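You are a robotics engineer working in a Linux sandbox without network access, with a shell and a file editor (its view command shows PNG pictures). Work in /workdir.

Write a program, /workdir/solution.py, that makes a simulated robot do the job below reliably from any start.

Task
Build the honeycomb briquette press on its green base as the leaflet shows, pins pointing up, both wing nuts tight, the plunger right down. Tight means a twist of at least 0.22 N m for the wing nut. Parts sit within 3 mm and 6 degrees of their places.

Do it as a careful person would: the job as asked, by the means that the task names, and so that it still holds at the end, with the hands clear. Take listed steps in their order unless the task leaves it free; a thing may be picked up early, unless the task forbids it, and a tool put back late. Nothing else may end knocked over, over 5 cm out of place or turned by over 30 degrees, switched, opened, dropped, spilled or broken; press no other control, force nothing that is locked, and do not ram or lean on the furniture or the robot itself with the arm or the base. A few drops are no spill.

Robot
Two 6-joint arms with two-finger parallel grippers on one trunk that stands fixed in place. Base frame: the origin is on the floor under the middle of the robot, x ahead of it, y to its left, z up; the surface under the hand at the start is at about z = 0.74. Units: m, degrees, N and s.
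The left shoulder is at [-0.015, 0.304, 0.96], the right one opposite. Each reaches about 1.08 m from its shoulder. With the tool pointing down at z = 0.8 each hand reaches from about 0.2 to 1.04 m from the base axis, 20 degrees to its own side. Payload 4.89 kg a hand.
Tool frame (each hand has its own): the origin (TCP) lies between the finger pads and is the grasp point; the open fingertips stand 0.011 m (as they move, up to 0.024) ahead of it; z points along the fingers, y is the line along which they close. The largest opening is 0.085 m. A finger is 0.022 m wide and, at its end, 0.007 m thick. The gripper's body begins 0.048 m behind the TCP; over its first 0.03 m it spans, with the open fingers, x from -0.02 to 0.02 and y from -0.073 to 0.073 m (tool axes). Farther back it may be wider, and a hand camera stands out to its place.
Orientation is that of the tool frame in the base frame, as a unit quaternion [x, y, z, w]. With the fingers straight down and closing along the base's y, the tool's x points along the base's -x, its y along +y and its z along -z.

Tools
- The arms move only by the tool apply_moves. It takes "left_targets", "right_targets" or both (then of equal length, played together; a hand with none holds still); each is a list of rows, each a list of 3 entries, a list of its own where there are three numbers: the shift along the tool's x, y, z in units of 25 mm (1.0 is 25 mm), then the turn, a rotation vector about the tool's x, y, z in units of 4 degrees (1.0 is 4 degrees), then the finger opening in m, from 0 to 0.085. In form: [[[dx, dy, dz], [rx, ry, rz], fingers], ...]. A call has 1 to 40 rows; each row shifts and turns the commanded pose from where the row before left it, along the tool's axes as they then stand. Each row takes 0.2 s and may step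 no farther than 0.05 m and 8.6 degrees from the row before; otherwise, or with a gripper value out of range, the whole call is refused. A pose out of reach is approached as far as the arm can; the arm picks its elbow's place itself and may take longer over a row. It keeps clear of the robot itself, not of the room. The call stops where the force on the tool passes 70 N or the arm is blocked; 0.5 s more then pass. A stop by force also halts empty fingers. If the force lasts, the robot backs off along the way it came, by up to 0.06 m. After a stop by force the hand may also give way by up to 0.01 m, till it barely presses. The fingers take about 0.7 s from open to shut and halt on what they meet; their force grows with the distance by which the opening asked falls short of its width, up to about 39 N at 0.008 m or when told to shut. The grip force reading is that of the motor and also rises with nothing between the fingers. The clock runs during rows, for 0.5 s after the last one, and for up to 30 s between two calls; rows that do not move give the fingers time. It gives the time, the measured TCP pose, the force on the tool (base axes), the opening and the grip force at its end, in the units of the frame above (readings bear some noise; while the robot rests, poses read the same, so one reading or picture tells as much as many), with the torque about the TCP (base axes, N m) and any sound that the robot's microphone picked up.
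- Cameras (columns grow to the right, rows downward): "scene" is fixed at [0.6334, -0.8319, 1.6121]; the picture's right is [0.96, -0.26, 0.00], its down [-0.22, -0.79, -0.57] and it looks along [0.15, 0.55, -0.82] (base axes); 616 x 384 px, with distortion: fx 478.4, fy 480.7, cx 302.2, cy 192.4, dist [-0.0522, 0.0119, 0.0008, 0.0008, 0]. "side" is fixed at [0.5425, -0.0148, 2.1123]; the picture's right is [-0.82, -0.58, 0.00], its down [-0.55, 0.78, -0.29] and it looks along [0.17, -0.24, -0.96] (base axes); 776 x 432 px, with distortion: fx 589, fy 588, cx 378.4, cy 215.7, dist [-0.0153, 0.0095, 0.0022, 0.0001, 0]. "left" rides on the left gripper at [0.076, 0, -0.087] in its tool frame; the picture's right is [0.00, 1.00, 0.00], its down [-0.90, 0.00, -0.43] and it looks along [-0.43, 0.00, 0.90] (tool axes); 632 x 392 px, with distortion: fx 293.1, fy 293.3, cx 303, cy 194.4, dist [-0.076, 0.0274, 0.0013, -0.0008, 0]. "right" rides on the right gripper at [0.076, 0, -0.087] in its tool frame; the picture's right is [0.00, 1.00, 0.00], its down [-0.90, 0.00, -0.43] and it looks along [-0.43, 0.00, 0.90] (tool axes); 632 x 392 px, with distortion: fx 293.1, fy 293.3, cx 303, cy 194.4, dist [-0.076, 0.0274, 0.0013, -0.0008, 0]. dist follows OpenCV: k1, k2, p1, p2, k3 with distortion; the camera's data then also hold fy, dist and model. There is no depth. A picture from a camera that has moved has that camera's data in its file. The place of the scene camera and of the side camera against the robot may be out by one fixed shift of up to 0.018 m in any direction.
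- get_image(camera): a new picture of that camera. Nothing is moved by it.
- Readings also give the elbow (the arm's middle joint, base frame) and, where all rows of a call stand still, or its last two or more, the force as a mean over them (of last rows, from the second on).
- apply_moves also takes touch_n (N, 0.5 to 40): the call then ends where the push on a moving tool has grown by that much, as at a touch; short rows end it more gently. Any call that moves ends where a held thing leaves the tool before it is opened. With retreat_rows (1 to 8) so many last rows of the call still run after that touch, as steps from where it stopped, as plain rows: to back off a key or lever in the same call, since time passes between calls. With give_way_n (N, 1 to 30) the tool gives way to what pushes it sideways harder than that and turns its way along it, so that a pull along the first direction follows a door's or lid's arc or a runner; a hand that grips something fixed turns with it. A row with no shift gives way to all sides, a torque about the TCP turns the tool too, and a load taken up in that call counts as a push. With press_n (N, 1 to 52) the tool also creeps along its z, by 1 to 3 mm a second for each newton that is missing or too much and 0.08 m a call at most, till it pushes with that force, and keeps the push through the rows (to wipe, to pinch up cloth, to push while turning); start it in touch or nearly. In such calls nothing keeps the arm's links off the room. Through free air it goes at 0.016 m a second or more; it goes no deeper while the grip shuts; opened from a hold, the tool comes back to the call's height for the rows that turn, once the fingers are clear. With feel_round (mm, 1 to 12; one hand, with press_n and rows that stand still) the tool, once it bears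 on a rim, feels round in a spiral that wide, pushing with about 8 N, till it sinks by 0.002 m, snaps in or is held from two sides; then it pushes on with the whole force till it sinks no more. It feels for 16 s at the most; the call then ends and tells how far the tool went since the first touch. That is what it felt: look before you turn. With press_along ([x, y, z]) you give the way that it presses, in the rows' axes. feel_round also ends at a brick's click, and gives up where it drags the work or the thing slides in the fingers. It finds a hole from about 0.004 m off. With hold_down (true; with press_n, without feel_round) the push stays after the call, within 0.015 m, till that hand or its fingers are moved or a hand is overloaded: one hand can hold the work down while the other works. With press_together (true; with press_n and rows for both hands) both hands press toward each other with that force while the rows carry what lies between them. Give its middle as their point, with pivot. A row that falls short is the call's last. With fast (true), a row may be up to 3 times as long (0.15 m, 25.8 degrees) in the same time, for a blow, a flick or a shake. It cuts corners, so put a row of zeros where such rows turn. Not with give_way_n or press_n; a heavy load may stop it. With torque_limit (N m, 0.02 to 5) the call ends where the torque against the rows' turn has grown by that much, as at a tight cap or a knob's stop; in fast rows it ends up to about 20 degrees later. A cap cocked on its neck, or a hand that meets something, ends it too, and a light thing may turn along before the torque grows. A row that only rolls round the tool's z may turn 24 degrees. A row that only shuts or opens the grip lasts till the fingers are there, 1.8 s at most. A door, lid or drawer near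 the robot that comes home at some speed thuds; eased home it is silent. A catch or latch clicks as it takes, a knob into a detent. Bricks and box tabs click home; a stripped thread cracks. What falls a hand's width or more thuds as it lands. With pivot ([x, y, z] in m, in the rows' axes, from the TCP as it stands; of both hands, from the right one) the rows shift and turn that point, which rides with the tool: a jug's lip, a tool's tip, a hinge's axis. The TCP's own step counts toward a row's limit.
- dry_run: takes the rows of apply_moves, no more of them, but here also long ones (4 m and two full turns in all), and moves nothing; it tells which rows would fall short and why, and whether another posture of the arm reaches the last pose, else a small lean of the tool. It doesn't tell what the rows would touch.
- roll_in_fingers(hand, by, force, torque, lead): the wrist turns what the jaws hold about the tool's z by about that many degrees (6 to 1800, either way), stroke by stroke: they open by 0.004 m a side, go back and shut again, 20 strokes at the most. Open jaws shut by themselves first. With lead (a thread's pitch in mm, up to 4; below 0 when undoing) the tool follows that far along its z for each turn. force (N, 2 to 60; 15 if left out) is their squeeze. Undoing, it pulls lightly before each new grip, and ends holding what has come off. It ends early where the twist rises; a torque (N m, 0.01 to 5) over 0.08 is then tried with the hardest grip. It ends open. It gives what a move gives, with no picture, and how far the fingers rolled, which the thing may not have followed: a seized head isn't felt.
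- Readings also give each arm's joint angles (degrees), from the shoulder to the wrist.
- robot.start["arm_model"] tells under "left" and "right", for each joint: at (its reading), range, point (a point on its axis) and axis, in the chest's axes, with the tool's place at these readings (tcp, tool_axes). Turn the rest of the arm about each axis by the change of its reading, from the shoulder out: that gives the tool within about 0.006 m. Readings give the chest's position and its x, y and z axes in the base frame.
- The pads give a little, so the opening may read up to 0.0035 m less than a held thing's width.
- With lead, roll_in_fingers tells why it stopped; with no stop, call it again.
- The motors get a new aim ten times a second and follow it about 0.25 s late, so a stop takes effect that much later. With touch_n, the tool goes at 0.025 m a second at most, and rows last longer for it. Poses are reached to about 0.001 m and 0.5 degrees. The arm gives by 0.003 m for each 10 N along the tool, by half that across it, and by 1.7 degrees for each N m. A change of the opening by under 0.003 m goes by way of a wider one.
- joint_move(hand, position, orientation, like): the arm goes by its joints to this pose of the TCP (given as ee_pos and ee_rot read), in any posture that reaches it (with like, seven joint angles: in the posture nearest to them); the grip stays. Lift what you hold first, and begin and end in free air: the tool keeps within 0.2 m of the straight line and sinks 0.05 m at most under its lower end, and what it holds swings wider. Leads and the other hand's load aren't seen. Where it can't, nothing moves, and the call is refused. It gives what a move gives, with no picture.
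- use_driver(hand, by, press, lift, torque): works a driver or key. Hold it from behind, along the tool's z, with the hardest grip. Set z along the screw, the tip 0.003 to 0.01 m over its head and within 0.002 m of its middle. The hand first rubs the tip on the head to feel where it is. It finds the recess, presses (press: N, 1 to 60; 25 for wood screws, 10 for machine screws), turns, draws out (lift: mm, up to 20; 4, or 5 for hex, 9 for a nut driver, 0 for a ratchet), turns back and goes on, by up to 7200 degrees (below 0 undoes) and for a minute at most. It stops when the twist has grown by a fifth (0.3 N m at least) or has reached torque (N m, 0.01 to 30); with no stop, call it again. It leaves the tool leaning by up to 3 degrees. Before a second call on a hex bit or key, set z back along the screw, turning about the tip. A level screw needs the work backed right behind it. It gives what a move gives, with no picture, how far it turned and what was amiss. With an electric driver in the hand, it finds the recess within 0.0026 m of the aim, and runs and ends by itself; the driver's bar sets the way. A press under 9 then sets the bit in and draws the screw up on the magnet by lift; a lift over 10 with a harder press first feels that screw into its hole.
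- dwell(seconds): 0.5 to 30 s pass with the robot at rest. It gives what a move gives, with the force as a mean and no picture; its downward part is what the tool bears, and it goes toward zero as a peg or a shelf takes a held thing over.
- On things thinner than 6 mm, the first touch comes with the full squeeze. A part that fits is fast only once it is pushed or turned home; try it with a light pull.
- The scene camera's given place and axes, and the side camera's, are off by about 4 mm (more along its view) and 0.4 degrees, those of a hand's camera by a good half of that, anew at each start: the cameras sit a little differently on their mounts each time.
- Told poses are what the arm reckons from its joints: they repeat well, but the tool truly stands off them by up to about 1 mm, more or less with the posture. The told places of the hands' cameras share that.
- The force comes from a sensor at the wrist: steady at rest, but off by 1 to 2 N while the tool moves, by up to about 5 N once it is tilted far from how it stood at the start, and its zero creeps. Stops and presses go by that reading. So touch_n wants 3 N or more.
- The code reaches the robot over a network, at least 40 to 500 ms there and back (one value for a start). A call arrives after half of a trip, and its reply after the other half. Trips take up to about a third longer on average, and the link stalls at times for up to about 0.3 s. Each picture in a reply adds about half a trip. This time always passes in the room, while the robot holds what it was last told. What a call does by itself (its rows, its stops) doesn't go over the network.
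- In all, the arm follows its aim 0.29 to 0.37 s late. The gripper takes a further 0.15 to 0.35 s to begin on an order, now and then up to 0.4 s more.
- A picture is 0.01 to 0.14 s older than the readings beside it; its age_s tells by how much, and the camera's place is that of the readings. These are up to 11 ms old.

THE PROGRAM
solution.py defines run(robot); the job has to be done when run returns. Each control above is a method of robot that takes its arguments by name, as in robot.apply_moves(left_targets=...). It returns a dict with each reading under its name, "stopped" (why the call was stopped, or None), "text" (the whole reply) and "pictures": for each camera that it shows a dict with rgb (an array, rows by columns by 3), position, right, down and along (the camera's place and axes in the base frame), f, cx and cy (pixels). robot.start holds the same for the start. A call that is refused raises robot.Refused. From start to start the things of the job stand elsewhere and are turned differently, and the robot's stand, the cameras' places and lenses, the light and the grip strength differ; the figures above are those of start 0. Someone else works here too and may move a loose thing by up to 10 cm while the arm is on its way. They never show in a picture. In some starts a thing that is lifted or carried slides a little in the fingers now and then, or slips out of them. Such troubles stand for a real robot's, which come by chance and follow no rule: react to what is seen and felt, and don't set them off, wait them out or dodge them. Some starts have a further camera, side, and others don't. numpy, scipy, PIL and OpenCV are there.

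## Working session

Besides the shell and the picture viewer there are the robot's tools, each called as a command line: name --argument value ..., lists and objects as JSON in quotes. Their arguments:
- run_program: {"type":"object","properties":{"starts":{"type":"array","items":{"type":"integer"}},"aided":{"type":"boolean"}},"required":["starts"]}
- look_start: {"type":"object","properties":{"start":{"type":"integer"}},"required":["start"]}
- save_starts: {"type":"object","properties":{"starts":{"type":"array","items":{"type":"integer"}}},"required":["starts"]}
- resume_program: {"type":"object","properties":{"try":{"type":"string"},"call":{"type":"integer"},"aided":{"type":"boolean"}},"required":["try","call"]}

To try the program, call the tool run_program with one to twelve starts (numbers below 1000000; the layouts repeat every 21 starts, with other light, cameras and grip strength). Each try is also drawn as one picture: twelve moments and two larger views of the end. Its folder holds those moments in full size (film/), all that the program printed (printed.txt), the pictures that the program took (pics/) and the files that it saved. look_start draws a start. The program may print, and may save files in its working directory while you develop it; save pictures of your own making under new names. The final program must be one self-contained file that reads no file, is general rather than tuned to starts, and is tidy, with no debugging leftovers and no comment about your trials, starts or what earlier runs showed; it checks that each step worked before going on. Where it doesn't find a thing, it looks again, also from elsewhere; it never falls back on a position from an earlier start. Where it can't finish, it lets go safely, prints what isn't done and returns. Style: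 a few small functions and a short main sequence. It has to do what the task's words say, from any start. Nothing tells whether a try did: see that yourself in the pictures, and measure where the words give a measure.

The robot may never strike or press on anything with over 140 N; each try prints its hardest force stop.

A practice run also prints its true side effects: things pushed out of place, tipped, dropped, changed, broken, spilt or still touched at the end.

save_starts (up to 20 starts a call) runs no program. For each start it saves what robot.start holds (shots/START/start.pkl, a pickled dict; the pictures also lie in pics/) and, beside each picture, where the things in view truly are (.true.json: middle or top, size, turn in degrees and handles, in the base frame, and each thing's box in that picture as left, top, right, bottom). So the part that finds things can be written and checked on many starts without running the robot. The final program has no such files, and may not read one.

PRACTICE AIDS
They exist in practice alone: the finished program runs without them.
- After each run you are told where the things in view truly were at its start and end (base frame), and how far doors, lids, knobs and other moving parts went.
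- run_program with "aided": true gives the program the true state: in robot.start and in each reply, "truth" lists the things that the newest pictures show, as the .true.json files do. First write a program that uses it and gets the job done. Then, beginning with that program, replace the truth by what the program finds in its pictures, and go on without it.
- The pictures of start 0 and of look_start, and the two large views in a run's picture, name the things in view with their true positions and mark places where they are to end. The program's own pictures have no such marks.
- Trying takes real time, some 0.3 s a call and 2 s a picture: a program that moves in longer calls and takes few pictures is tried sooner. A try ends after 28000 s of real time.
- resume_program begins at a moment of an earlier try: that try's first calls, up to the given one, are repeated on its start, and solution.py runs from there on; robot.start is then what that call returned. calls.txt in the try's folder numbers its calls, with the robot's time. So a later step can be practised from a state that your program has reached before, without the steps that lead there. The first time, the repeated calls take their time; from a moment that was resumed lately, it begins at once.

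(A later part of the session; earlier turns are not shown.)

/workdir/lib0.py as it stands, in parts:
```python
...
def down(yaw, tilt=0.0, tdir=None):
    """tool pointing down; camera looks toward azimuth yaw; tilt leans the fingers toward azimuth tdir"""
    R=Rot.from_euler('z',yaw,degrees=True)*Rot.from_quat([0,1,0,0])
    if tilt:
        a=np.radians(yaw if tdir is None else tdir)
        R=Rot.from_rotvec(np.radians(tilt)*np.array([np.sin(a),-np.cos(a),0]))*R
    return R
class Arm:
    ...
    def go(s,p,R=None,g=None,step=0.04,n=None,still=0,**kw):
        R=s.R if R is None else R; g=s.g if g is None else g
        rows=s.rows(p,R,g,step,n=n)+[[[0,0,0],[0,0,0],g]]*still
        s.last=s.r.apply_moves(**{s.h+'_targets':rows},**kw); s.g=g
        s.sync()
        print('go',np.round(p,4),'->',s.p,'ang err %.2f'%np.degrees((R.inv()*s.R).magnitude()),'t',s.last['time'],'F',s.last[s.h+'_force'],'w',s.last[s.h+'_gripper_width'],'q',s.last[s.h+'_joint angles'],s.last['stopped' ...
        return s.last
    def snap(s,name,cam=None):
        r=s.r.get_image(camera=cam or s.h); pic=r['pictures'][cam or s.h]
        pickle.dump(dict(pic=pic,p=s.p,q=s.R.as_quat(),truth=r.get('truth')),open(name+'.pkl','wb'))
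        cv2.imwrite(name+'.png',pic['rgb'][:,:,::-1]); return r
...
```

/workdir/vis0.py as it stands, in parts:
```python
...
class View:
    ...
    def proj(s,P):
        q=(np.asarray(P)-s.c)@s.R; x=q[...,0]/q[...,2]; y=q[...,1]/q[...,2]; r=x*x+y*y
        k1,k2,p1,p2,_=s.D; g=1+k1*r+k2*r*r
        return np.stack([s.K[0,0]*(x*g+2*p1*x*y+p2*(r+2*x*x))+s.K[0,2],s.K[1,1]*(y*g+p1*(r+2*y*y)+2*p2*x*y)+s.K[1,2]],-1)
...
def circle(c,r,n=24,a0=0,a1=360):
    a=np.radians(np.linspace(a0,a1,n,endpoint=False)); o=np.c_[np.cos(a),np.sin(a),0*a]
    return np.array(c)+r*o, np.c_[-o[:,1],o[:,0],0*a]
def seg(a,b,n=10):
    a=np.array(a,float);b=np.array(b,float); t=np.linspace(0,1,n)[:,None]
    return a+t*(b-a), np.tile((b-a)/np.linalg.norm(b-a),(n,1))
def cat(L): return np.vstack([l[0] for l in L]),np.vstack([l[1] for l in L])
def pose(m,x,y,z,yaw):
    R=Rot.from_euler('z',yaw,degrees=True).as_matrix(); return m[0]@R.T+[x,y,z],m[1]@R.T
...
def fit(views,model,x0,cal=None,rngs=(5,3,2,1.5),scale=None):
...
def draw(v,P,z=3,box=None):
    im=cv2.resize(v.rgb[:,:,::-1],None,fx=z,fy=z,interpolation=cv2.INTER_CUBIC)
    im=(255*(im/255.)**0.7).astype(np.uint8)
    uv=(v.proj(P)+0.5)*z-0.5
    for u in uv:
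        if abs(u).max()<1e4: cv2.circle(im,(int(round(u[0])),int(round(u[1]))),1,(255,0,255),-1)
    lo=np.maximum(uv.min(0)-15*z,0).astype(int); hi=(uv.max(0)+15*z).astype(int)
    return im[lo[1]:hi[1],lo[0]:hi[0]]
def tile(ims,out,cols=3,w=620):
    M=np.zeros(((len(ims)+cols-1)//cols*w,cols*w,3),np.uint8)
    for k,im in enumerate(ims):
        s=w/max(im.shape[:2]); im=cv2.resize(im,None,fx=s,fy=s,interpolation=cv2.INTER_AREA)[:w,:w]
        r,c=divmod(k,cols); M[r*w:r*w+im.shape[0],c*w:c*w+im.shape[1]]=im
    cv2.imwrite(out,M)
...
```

View /workdir/v/t.png

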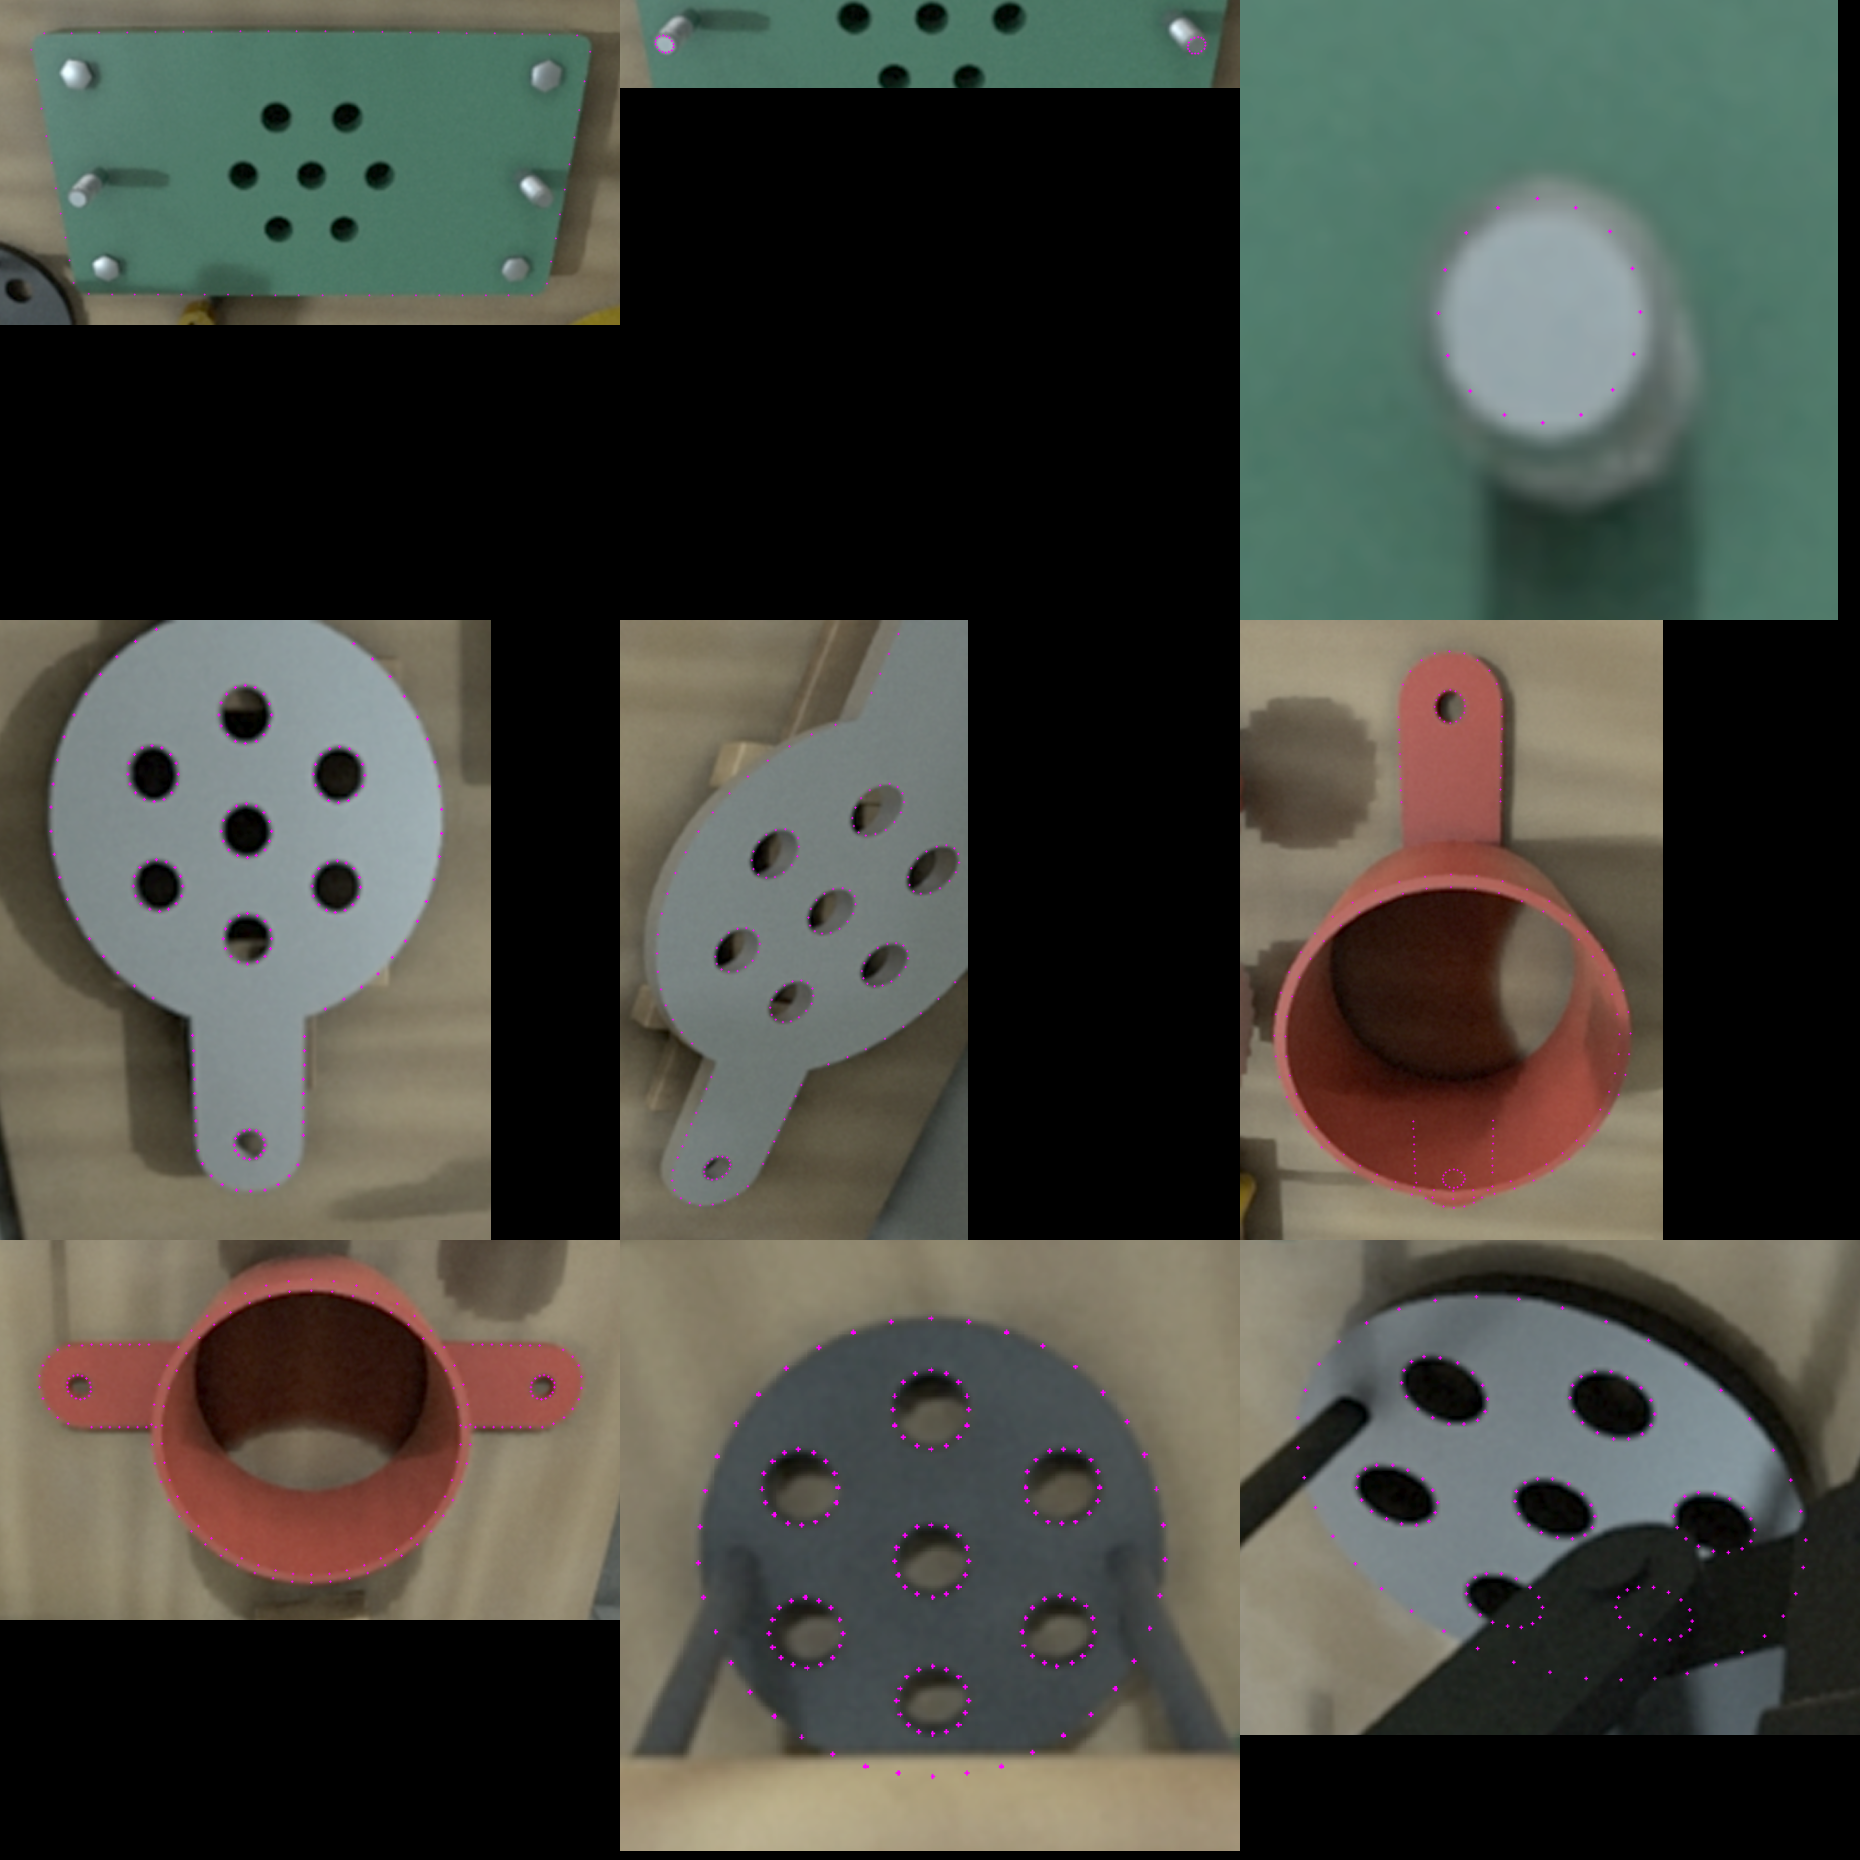

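```bash
cd /workdir; cat > m3.py <<'E'
from vis0 import *
cal=np.load('cal0.npy'); B=np.load('base0.npy')[:4]
def L(r,*ns):
    V=[View(f'runs/00{r}_start0/{n}.pkl',cal) for n in ns]
    for v in V: v.img=cv2.GaussianBlur(((v.rgb/100.)**1.8*100).astype(np.float32),(0,0),0.6)
    return V
ims=[]; Z=0.7425
V=L(3,'c1','c2','c3')+L(2,'c0')
def m(x,v): return pose(cat([circle([0,0,0],x[3],48,-90,90)]),*x[:3],0)
def m(x,v): return pose(cat([circle([0,0,0],0.062,64)]),*x[:3],0)
x=fit(V,m,[1.022,-0.346,0.776],rngs=(3,2,1.5)); print('collar',x)
c=x
for v in V[:3]:
    P=np.vstack([circle([c[0],c[1],z],r,40)[0] for r,z in [(0.062,c[2]),(0.059,c[2]),(0.052,c[2]-0.034),(0.045,c[2]-0.022),(0.049,c[2]-0.034)]])
    ims.append(draw(v,P,5))
V=L(3,'n1','n2','n3','low45')
def nut(c,yaw):
    return pose(cat([circle([0,0,0.011],0.008,20),circle([0,0,0.011],0.004,12),circle([0,0,0],0.009,20)]+[seg([s*.018,t*.002,.024],[s*.013,t*.002,.024],3) for s in (1,-1) for t in(1,-1)]),*c,yaw)[0]
ims.append(draw(V[1],nut([0.8865,-0.553,Z],-119),10))
ims.append(draw(V[1],nut([0.8315,-0.473,Z],-66),10))
ims.append(draw(V[2],nut([0.8315,-0.473,Z],-66),10))
ims.append(draw(V[2],nut([0.8865,-0.553,Z],-119),10))
V=L(3,'pl1','pl2')
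for v in V:
    P=pose(cat([seg([t*.011,-.05,0.132],[t*.011,.05,0.132],20) for t in (1,-1)]+[(np.array([[.011*np.cos(a),s*.05,0.132+.011*np.sin(a)] for a in np.linspace(0,6.28,16)]),np.zeros((16,3))) for s in (1,-1)]),0.755,-0.5488,Z,-154.8)[0]
    ims.append(draw(v,P,5))
tile(ims,'v/t.png')
E
python3 m3.py
```

```text
median res 0.3023755157461332 inl 0.6837944664031621 253
collar [ 1.0226 -0.3456  0.7748]
```

View /workdir/v/t.png

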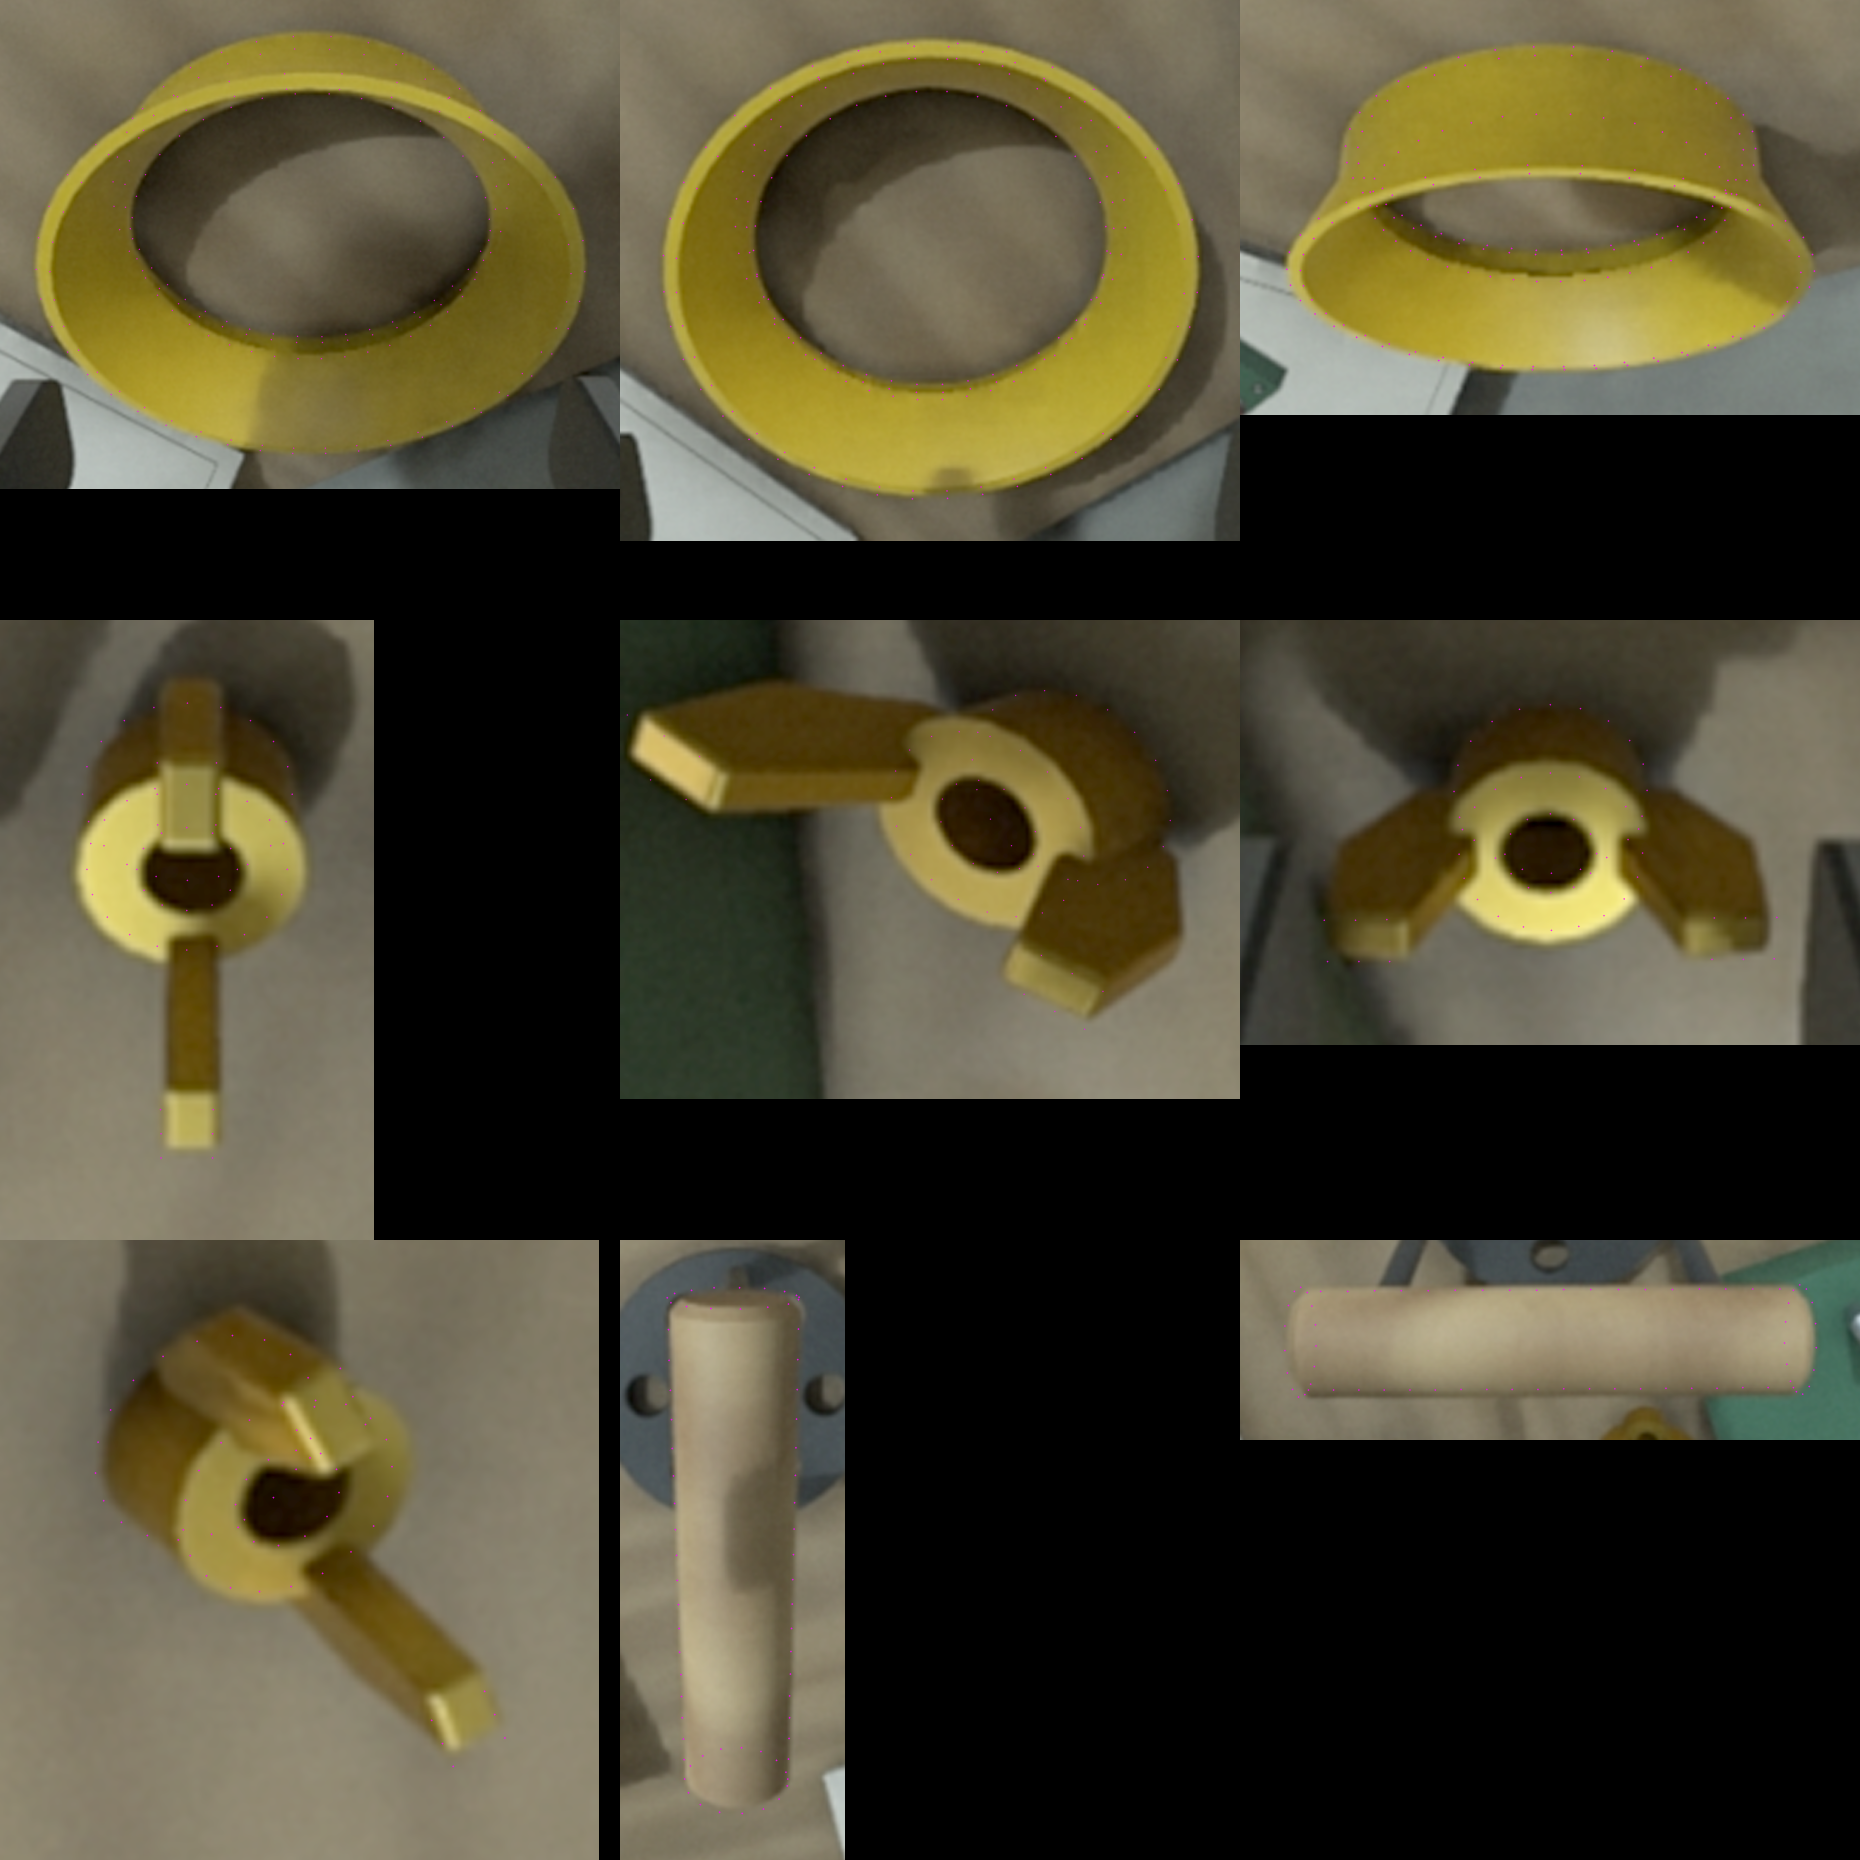

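```bash
cd /workdir; cat > m4.py <<'E'
from vis0 import *
import sys; sys.path.insert(0,'.')
from lib0 import down
ims=[]
for n,yaw,ax in (('g2',90,1),('g1',90,1),('g4',0,0)):
    v=View(f'runs/003_start0/{n}.pkl'); R=down(yaw).as_matrix()
    a,z=np.meshgrid(np.arange(-120,120,0.4)/1e3,np.arange(-200,40,0.4)/1e3)
    P=np.array([0.6,-0.3,1.08])+a[...,None]*R[:,ax]+z[...,None]*R[:,2]
    uv=v.proj(P).astype(np.float32); im=cv2.remap(v.rgb[:,:,::-1].copy(),uv[...,0],uv[...,1],cv2.INTER_CUBIC)
    im=(255*(im/255.)**0.55).astype(np.uint8)
    for k in range(0,600,25):
        c=(0,0,255) if k in(300,) else (0,160,160); o=im.copy(); cv2.line(o,(k,0),(k,600),c,1); cv2.line(o,(0,k),(600,k),(0,0,255) if k==500 else (0,160,160),1); im=cv2.addWeighted(im,.6,o,.4,0)
    ims.append(im)
cv2.imwrite('v/t.png',np.hstack(ims))
E
python3 m4.py
```

```text
(no output)
```

View /workdir/v/t.png

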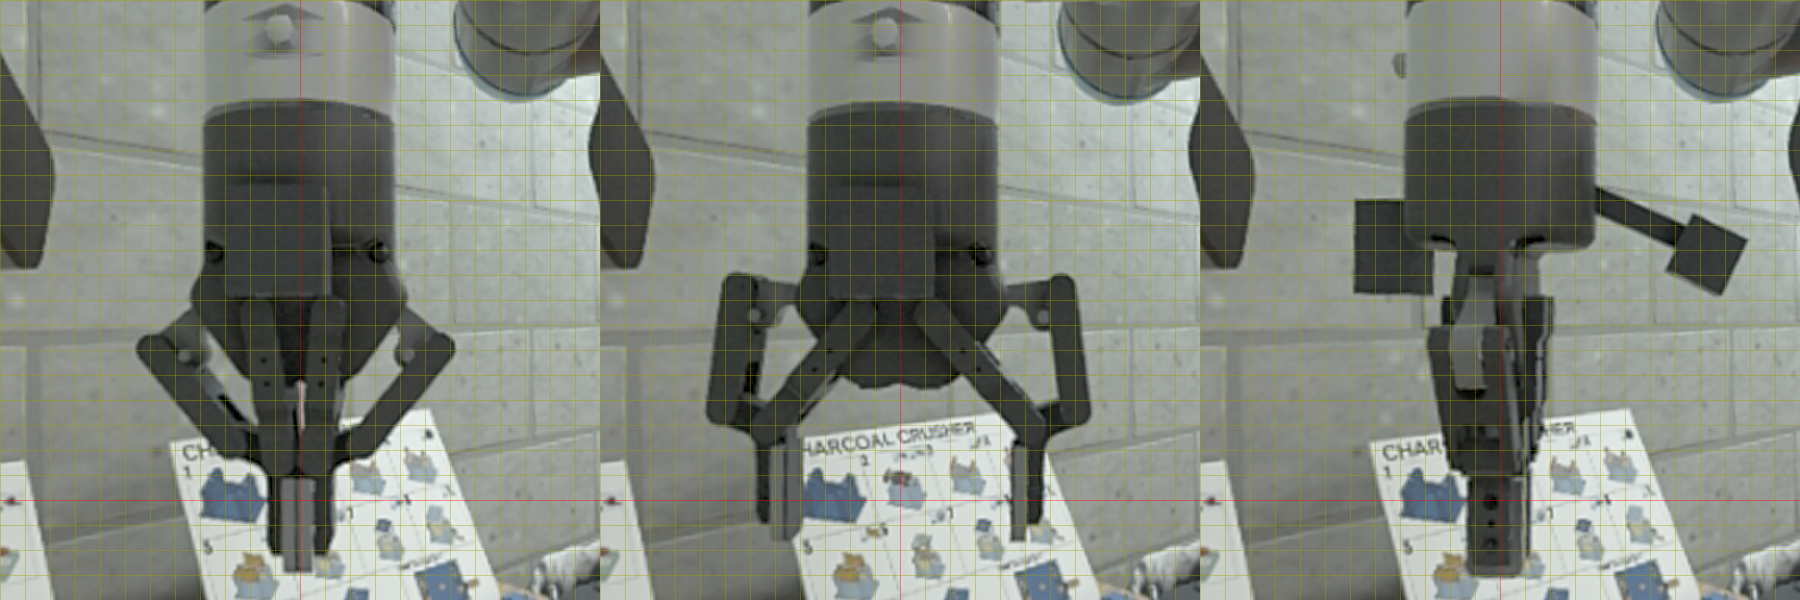

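```bash
cd /workdir; cat lib0.py > solution.py; cat >> solution.py <<'E'
def green_spot(start):
    X,Y=np.meshgrid(np.arange(0.2,1.2,0.005),np.arange(-1.0,0.6,0.005)); P=np.stack([X,Y,0*X+0.762],-1); S=0
    for p in start['pictures'].values():
        l=np.log(cv2.GaussianBlur(p['rgb'],(0,0),1).astype(np.float32)+6); g=np.clip((l[...,1]-l[...,0]-0.2)/0.2,0,1)*(l[...,1]>l[...,2])
        q=(P-p['position'])@np.array([p['right'],p['down'],p['along']]).T; z=np.maximum(q[...,2],1e-3)
        S=S+cv2.remap(g.astype(np.float32),(q[...,0]/z*p['f']+p['cx']).astype(np.float32),(q[...,1]/z*p['f']+p['cy']).astype(np.float32),cv2.INTER_LINEAR)
    S=cv2.GaussianBlur(S,(0,0),10); k=np.unravel_index(S.argmax(),S.shape); return P[k]
def run(robot):
    a=Arm(robot); c=green_spot(robot.start); print(c)
    def at(y,off,z):
        a.go([c[0]+off*np.cos(np.radians(y)),c[1]+off*np.sin(np.radians(y)),z],down(y),still=2)
    for i,y in enumerate((-45,-135)): at(y,0.04,1.01); a.snap('h%d'%y)
    for y in (-135,-45,45,135): at(y,0.0,0.92); a.snap('l%d'%y)
    for i,y in enumerate((135,45)): at(y,0.04,1.01); a.snap('h%d'%y)
    a.go([c[0],c[1]-0.04,0.83],down(45),g=0.0,still=4)
    r=a.go([c[0]+0.03,c[1]-0.03,0.80],down(45),g=0.0)
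    r=a.go([c[0]+0.03,c[1]-0.03,0.775],down(45),g=0.0,step=0.001,touch_n=4); print(r['text'])
    r=robot.dwell(seconds=0.5); print(r['right_ee_pos'],r['right_force'])
    a.go(a.p+[0,0,0.1])
E
```

```text
(no output)
```

run_program --starts '[0,1,2,3,4,5,6,7,8,9,10,11]'

```text
start 0: the program ran to its end; ended at 38 s after 21 calls; force stops 0; side effects: none; picture: runs/005_start0/film.png
truly, at the start (base frame, m): lifting plate middle [0.904, -0.194, 0.757], turned -49.0 degrees; core pin middle [0.737, -0.202, 0.789], turned -121.0 degrees; core pin middle [0.72, -0.23, 0.789], turned -121.0 degrees; core pin middle [0.704, -0.258, 0.789], turned -121.0 degrees; core pin middle [0.688, -0.285, 0.789], turned -121.0 degrees; core pin middle [0.672, -0.313, 0.789], turned -121.0 degrees; core pin middle [0.655, -0.34, 0.789], turned -121.0 degrees; core pin middle [0.639, -0.368, 0.789], turned -121.0 degrees; red press barrel middle [0.568, -0.453, 0.775], turned -41.0 degrees; yellow filling collar middle [1.022, -0.346, 0.757], turned -137.0 degrees; black plunger middle [0.756, -0.549, 0.811], turned -155.0 degrees; wing nut middle [0.887, -0.553, 0.752], turned -119.0 degrees; wing nut middle [0.832, -0.473, 0.752], turned -66.0 degrees; red geared roller middle [0.409, -0.523, 0.769], turned -45.0 degrees; white geared roller middle [0.472, -0.57, 0.769], turned 135.0 degrees; roller cradle middle [0.441, -0.546, 0.746], turned -135.0 degrees
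truly, at the end (base frame, m): lifting plate middle [0.904, -0.194, 0.757], turned -49.0 degrees; core pin middle [0.737, -0.202, 0.789], turned -121.0 degrees; core pin middle [0.72, -0.23, 0.789], turned -121.0 degrees; core pin middle [0.704, -0.258, 0.789], turned -121.0 degrees; core pin middle [0.688, -0.285, 0.789], turned -121.0 degrees; core pin middle [0.672, -0.313, 0.789], turned -121.0 degrees; core pin middle [0.655, -0.34, 0.789], turned -121.0 degrees; core pin middle [0.639, -0.368, 0.789], turned -121.0 degrees; red press barrel middle [0.568, -0.453, 0.775], turned -41.0 degrees; yellow filling collar middle [1.022, -0.346, 0.757], turned -137.0 degrees; black plunger middle [0.756, -0.549, 0.811], turned -155.0 degrees; wing nut middle [0.887, -0.553, 0.752], turned -119.0 degrees; wing nut middle [0.832, -0.473, 0.752], turned -66.0 degrees; pin block middle [0.688, -0.285, 0.752], turned -121.0 degrees; plate rest middle [0.904, -0.194, 0.747], turned -139.0 degrees; press leaflet middle [1.063, -0.581, 0.873], turned -133.0 degrees
7] ang err 0.12 t 13.0 F [-0.2, -0.1, -0.4] w 0.0851 q [-7.7, 37.8, 0.0, 72.2, 109.9, 90.0, 37.4] None []
go [ 0.8   -0.385  0.92 ] -> [ 0.8    -0.3849  0.9196] ang err 0.18 t 17.1 F [-0.3, -0.1, -0.4] w 0.0851 q [-7.7, 37.8, 0.0, 72.2, 109.9, 90.0, -52.8] None []
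go [ 0.8   -0.385  0.92 ] -> [ 0.8    -0.3852  0.9197] ang err 0.36 t 21.0 F [-0.1, -0.4, -0.6] w 0.0851 q [-7.8, 37.6, 0.0, 72.6, 110.4, 89.7, -142.7] None []
go [ 0.7717 -0.3567  1.01  ] -> [ 0.7715 -0.3554  1.0098] ang err 0.33 t 23.1 F [0.1, 0.1, 0.0] w 0.0851 q [-5.6, 30.8, 0.0, 69.9, 100.4, 90.1, -140.5] None []
go [ 0.8283 -0.3567  1.01  ] -> [ 0.8282 -0.3576  1.0096] ang err 0.31 t 27.0 F [-0.6, 0.0, -0.4] w 0.0851 q [-5.3, 39.2, 0.0, 56.4, 95.8, 90.2, -50.5] None []
go [ 0.8   -0.425  0.83 ] -> [ 0.8006 -0.4241  0.8306] ang err 0.37 t 29.9 F [-0.4, 0.3, 0.4] w 0.0 q [-10.8, 43.1, 0.0, 77.3, 120.3, 89.9, -55.5] None []
go [ 0.83  -0.415  0.8  ] -> [ 0.8295 -0.4155  0.799 ] ang err 0.31 t 31.1 F [-0.7, 0.0, 0.2] w 0.0 q [-9.7, 48.9, 0.0, 71.5, 120.1, 89.9, -54.9] None []
go [ 0.83  -0.415  0.775] -> [ 0.8297 -0.4153  0.7863] ang err 0.31 t 35.0 F [-0.1, 0.1, 0.4] w 0.0 q [-9.7, 49.8, 0.0, 71.8, 121.5, 89.9, -54.9] stopped in row 16 (right hand): the force on the tool changed by as much as was asked; the commanded pose now lies on the row's line, as far along as the tool got []
time: 35.0
left_ee_pos: [0.4742, -0.0059, 1.1034]
left_ee_rot: [-0.001, 1.0, 0.0, 0.0]
left_force: [-0.3, -0.7, 0.0]
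left_ft_torque: [0.09, -0.05, 0.01]
left_gripper_width: 0.0851
left_gripper_force: 0.0
left_joint angles: [32.7, 11.9, 0.0, 82.5, 94.5, 90.0, 32.8]
left_elbow: [0.13, 0.367, 1.3759]
right_ee_pos: [0.8297, -0.4153, 0.7863]
right_ee_rot: [-0.384, 0.923, 0.002, -0.001]
right_force: [-0.1, 0.1, 0.4]
right_ft_torque: [0.0, -0.01, 0.01]
right_gripper_width: 0.0
right_gripper_force: 29.8
right_joint angles: [-9.7, 49.8, 0.0, 71.8, 121.5, 89.9, -54.9]
right_elbow: [0.3809, -0.468, 1.2342]
right joints allow a turn about the tool's z of: [230.0, -120.0]
chest position: [0.0, 0.0001, 0.9601]
chest axes: [[1.0, 0.0, 0.0], [0.0, 1.0, 0.0], [0.0, 0.0, 1.0]]
stopped in row 16 (right hand): the force on the tool changed by as much as was asked; the commanded pose now lies on the row's line, as far along as the tool got
[0.8298, -0.4153, 0.7863] [0.1, -0.2, 0.0]
go [ 0.8297 -0.4153  0.8863] -> [ 0.8292 -0.4143  0.8856] ang err 0.63 t 37.6 F [-0.2, 0.1, -0.5] w 0.0 q [-9.6, 43.3, 0.0, 68.0, 111.4, 89.9, -54.4] None []

start 1: the program ran to its end; ended at 37 s after 21 calls; force stops 0; side effects: none; picture: runs/005_start1/film.png
truly, at the start (base frame, m): lifting plate middle [0.929, -0.121, 0.757], turned -45.0 degrees; core pin middle [0.8, -0.166, 0.789], turned -141.0 degrees; core pin middle [0.776, -0.186, 0.789], turned -141.0 degrees; core pin middle [0.751, -0.206, 0.789], turned -141.0 degrees; core pin middle [0.726, -0.226, 0.789], turned -141.0 degrees; core pin middle [0.701, -0.246, 0.789], turned -141.0 degrees; core pin middle [0.676, -0.266, 0.789], turned -141.0 degrees; core pin middle [0.651, -0.286, 0.789], turned -141.0 degrees; red press barrel middle [0.625, -0.407, 0.775], turned -42.0 degrees; yellow filling collar middle [1.072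, -0.266, 0.757], turned 135.0 degrees; black plunger middle [0.801, -0.549, 0.811], turned 152.0 degrees; wing nut middle [0.891, -0.409, 0.752], turned -60.0 degrees; wing nut middle [0.949, -0.333, 0.752], turned -143.0 degrees; white geared roller middle [0.507, -0.535, 0.769], turned 135.0 degrees; yellow guard plate middle [0.58, -0.573, 0.781], turned -135.0 degrees; red geared roller middle [0.445, -0.488, 0.769], turned -45.0 degrees
truly, at the end (base frame, m): lifting plate middle [0.929, -0.121, 0.757], turned -45.0 degrees; core pin middle [0.8, -0.166, 0.789], turned -141.0 degrees; core pin middle [0.776, -0.186, 0.789], turned -141.0 degrees; core pin middle [0.751, -0.206, 0.789], turned -141.0 degrees; core pin middle [0.726, -0.226, 0.789], turned -141.0 degrees; core pin middle [0.701, -0.246, 0.789], turned -141.0 degrees; core pin middle [0.676, -0.266, 0.789], turned -141.0 degrees; core pin middle [0.651, -0.286, 0.789], turned -141.0 degrees; red press barrel middle [0.625, -0.407, 0.775], turned -42.0 degrees; yellow filling collar middle [1.072, -0.266, 0.757], turned 135.0 degrees; black plunger middle [0.801, -0.549, 0.811], turned 152.0 degrees; wing nut middle [0.844, -0.479, 0.752], turned -47.0 degrees; wing nut middle [0.949, -0.333, 0.752], turned -143.0 degrees; pin block middle [0.726, -0.226, 0.752], turned -141.0 degrees; plate rest middle [0.929, -0.121, 0.747], turned -135.0 degrees; press leaflet middle [1.032, -0.585, 0.873], turned -133.0 degrees
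 0.9202] ang err 0.45 t 12.6 F [0.3, 0.1, 0.0] w 0.0852 q [-3.0, 44.2, 0.0, 60.9, 105.0, 89.7, 42.2] None []
go [ 0.84  -0.325  0.92 ] -> [ 0.8395 -0.3246  0.9202] ang err 0.37 t 16.6 F [0.4, 0.2, 0.1] w 0.0852 q [-2.7, 44.1, 0.0, 61.2, 105.4, 90.4, -47.7] None []
go [ 0.84  -0.325  0.92 ] -> [ 0.8396 -0.3243  0.9202] ang err 0.36 t 20.6 F [0.6, -0.2, -0.2] w 0.0852 q [-2.8, 44.2, 0.0, 60.9, 104.9, 90.2, -137.8] None []
go [ 0.8117 -0.2967  1.01  ] -> [ 0.8108 -0.2983  1.0098] ang err 0.46 t 22.7 F [0.2, 0.2, -0.1] w 0.0852 q [-1.1, 37.4, 0.0, 59.3, 96.9, 89.6, -136.1] None []
go [ 0.8683 -0.2967  1.01  ] -> [ 0.869  -0.2959  1.0093] ang err 0.18 t 26.5 F [0.2, 0.1, 0.2] w 0.0852 q [-0.7, 47.9, 0.0, 41.1, 89.0, 90.1, -45.9] None []
go [ 0.84  -0.365  0.83 ] -> [ 0.8398 -0.3656  0.8305] ang err 0.36 t 29.3 F [0.5, 0.1, 0.3] w 0.0 q [-5.8, 48.3, 0.0, 67.6, 115.9, 90.2, -51.1] None []
go [ 0.87  -0.355  0.8  ] -> [ 0.8691 -0.3549  0.8001] ang err 0.43 t 30.4 F [-0.3, -0.4, 0.4] w 0.0 q [-5.0, 54.4, 0.0, 60.4, 114.6, 89.8, -49.7] None []
go [ 0.87  -0.355  0.775] -> [ 0.8697 -0.3544  0.7852] ang err 0.34 t 34.8 F [0.1, -0.2, 0.9] w 0.0 q [-4.9, 55.5, 0.0, 60.7, 116.1, 89.8, -49.7] stopped in row 19 (right hand): the force on the tool changed by as much as was asked; the commanded pose now lies on the row's line, as far along as the tool got []
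time: 34.8
left_ee_pos: [0.5593, 0.0306, 1.0412]
left_ee_rot: [-0.001, 1.0, 0.0, -0.001]
left_force: [0.1, -0.1, 0.4]
left_ft_torque: [0.01, 0.01, -0.01]
left_gripper_width: 0.0852
left_gripper_force: 0.1
left_joint angles: [25.7, 18.6, 0.0, 83.1, 101.6, 90.0, 25.8]
left_elbow: [0.179, 0.3552, 1.363]
right_ee_pos: [0.8697, -0.3544, 0.7852]
right_ee_rot: [-0.381, 0.925, 0.002, -0.001]
right_force: [0.1, -0.2, 0.9]
right_ft_torque: [0.05, 0.06, 0.0]
right_gripper_width: 0.0
right_gripper_force: 17.6
right_joint angles: [-4.9, 55.5, 0.0, 60.7, 116.1, 89.8, -49.7]
right_elbow: [0.41, -0.4431, 1.2011]
right joints allow a turn about the tool's z of: [220.0, -120.0]
chest position: [0.0001, 0.0001, 0.9601]
chest axes: [[1.0, 0.0, 0.0], [0.0, 1.0, 0.0], [0.0, 0.0, 1.0]]
stopped in row 19 (right hand): the force on the tool changed by as much as was asked; the commanded pose now lies on the row's line, as far along as the tool got
[0.8698, -0.3544, 0.7852] [0.1, -0.2, 0.7]
go [ 0.8697 -0.3544  0.8852] -> [ 0.8691 -0.3547  0.8856] ang err 0.11 t 37.3 F [-0.1, 0.0, -0.1] w 0.0 q [-4.9, 49.6, 0.0, 56.3, 105.8, 89.8, -49.7] None []

start 2: the program ran to its end; ended at 35 s after 21 calls; force stops 0; side effects: none; picture: runs/005_start2/film.png
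truly, at the start (base frame, m): lifting plate middle [0.872, -0.166, 0.757], turned -48.0 degrees; core pin middle [0.724, -0.183, 0.789], turned -102.0 degrees; core pin middle [0.717, -0.214, 0.789], turned -102.0 degrees; core pin middle [0.711, -0.246, 0.789], turned -102.0 degrees; core pin middle [0.704, -0.277, 0.789], turned -102.0 degrees; core pin middle [0.697, -0.308, 0.789], turned -102.0 degrees; core pin middle [0.69, -0.34, 0.789], turned -102.0 degrees; core pin middle [0.683, -0.371, 0.789], turned -102.0 degrees; red press barrel middle [0.607, -0.458, 0.775], turned -50.0 degrees; yellow filling collar middle [1.015, -0.328, 0.757], turned 43.0 degrees; black plunger middle [0.712, -0.594, 0.811], turned 133.0 degrees; wing nut middle [0.89, -0.43, 0.752], turned -132.0 degrees; wing nut middle [0.937, -0.442, 0.752], turned -107.0 degrees; yellow guard plate middle [0.545, -0.608, 0.781], turned -135.0 degrees; white geared roller middle [0.472, -0.57, 0.769], turned 135.0 degrees; red geared roller middle [0.409, -0.523, 0.769], turned -45.0 degrees
truly, at the end (base frame, m): lifting plate middle [0.872, -0.166, 0.757], turned -48.0 degrees; core pin middle [0.724, -0.183, 0.789], turned -102.0 degrees; core pin middle [0.717, -0.214, 0.789], turned -102.0 degrees; core pin middle [0.711, -0.246, 0.789], turned -102.0 degrees; core pin middle [0.704, -0.277, 0.789], turned -102.0 degrees; core pin middle [0.697, -0.308, 0.789], turned -102.0 degrees; core pin middle [0.69, -0.34, 0.789], turned -102.0 degrees; core pin middle [0.683, -0.371, 0.789], turned -102.0 degrees; red press barrel middle [0.607, -0.458, 0.775], turned -50.0 degrees; yellow filling collar middle [1.015, -0.328, 0.757], turned 43.0 degrees; black plunger middle [0.712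, -0.594, 0.811], turned 133.0 degrees; wing nut middle [0.89, -0.43, 0.752], turned -132.0 degrees; wing nut middle [0.937, -0.442, 0.752], turned -107.0 degrees; pin block middle [0.704, -0.277, 0.752], turned -102.0 degrees; plate rest middle [0.872, -0.166, 0.747], turned -138.0 degrees; press leaflet middle [1.035, -0.615, 0.873], turned -137.0 degrees
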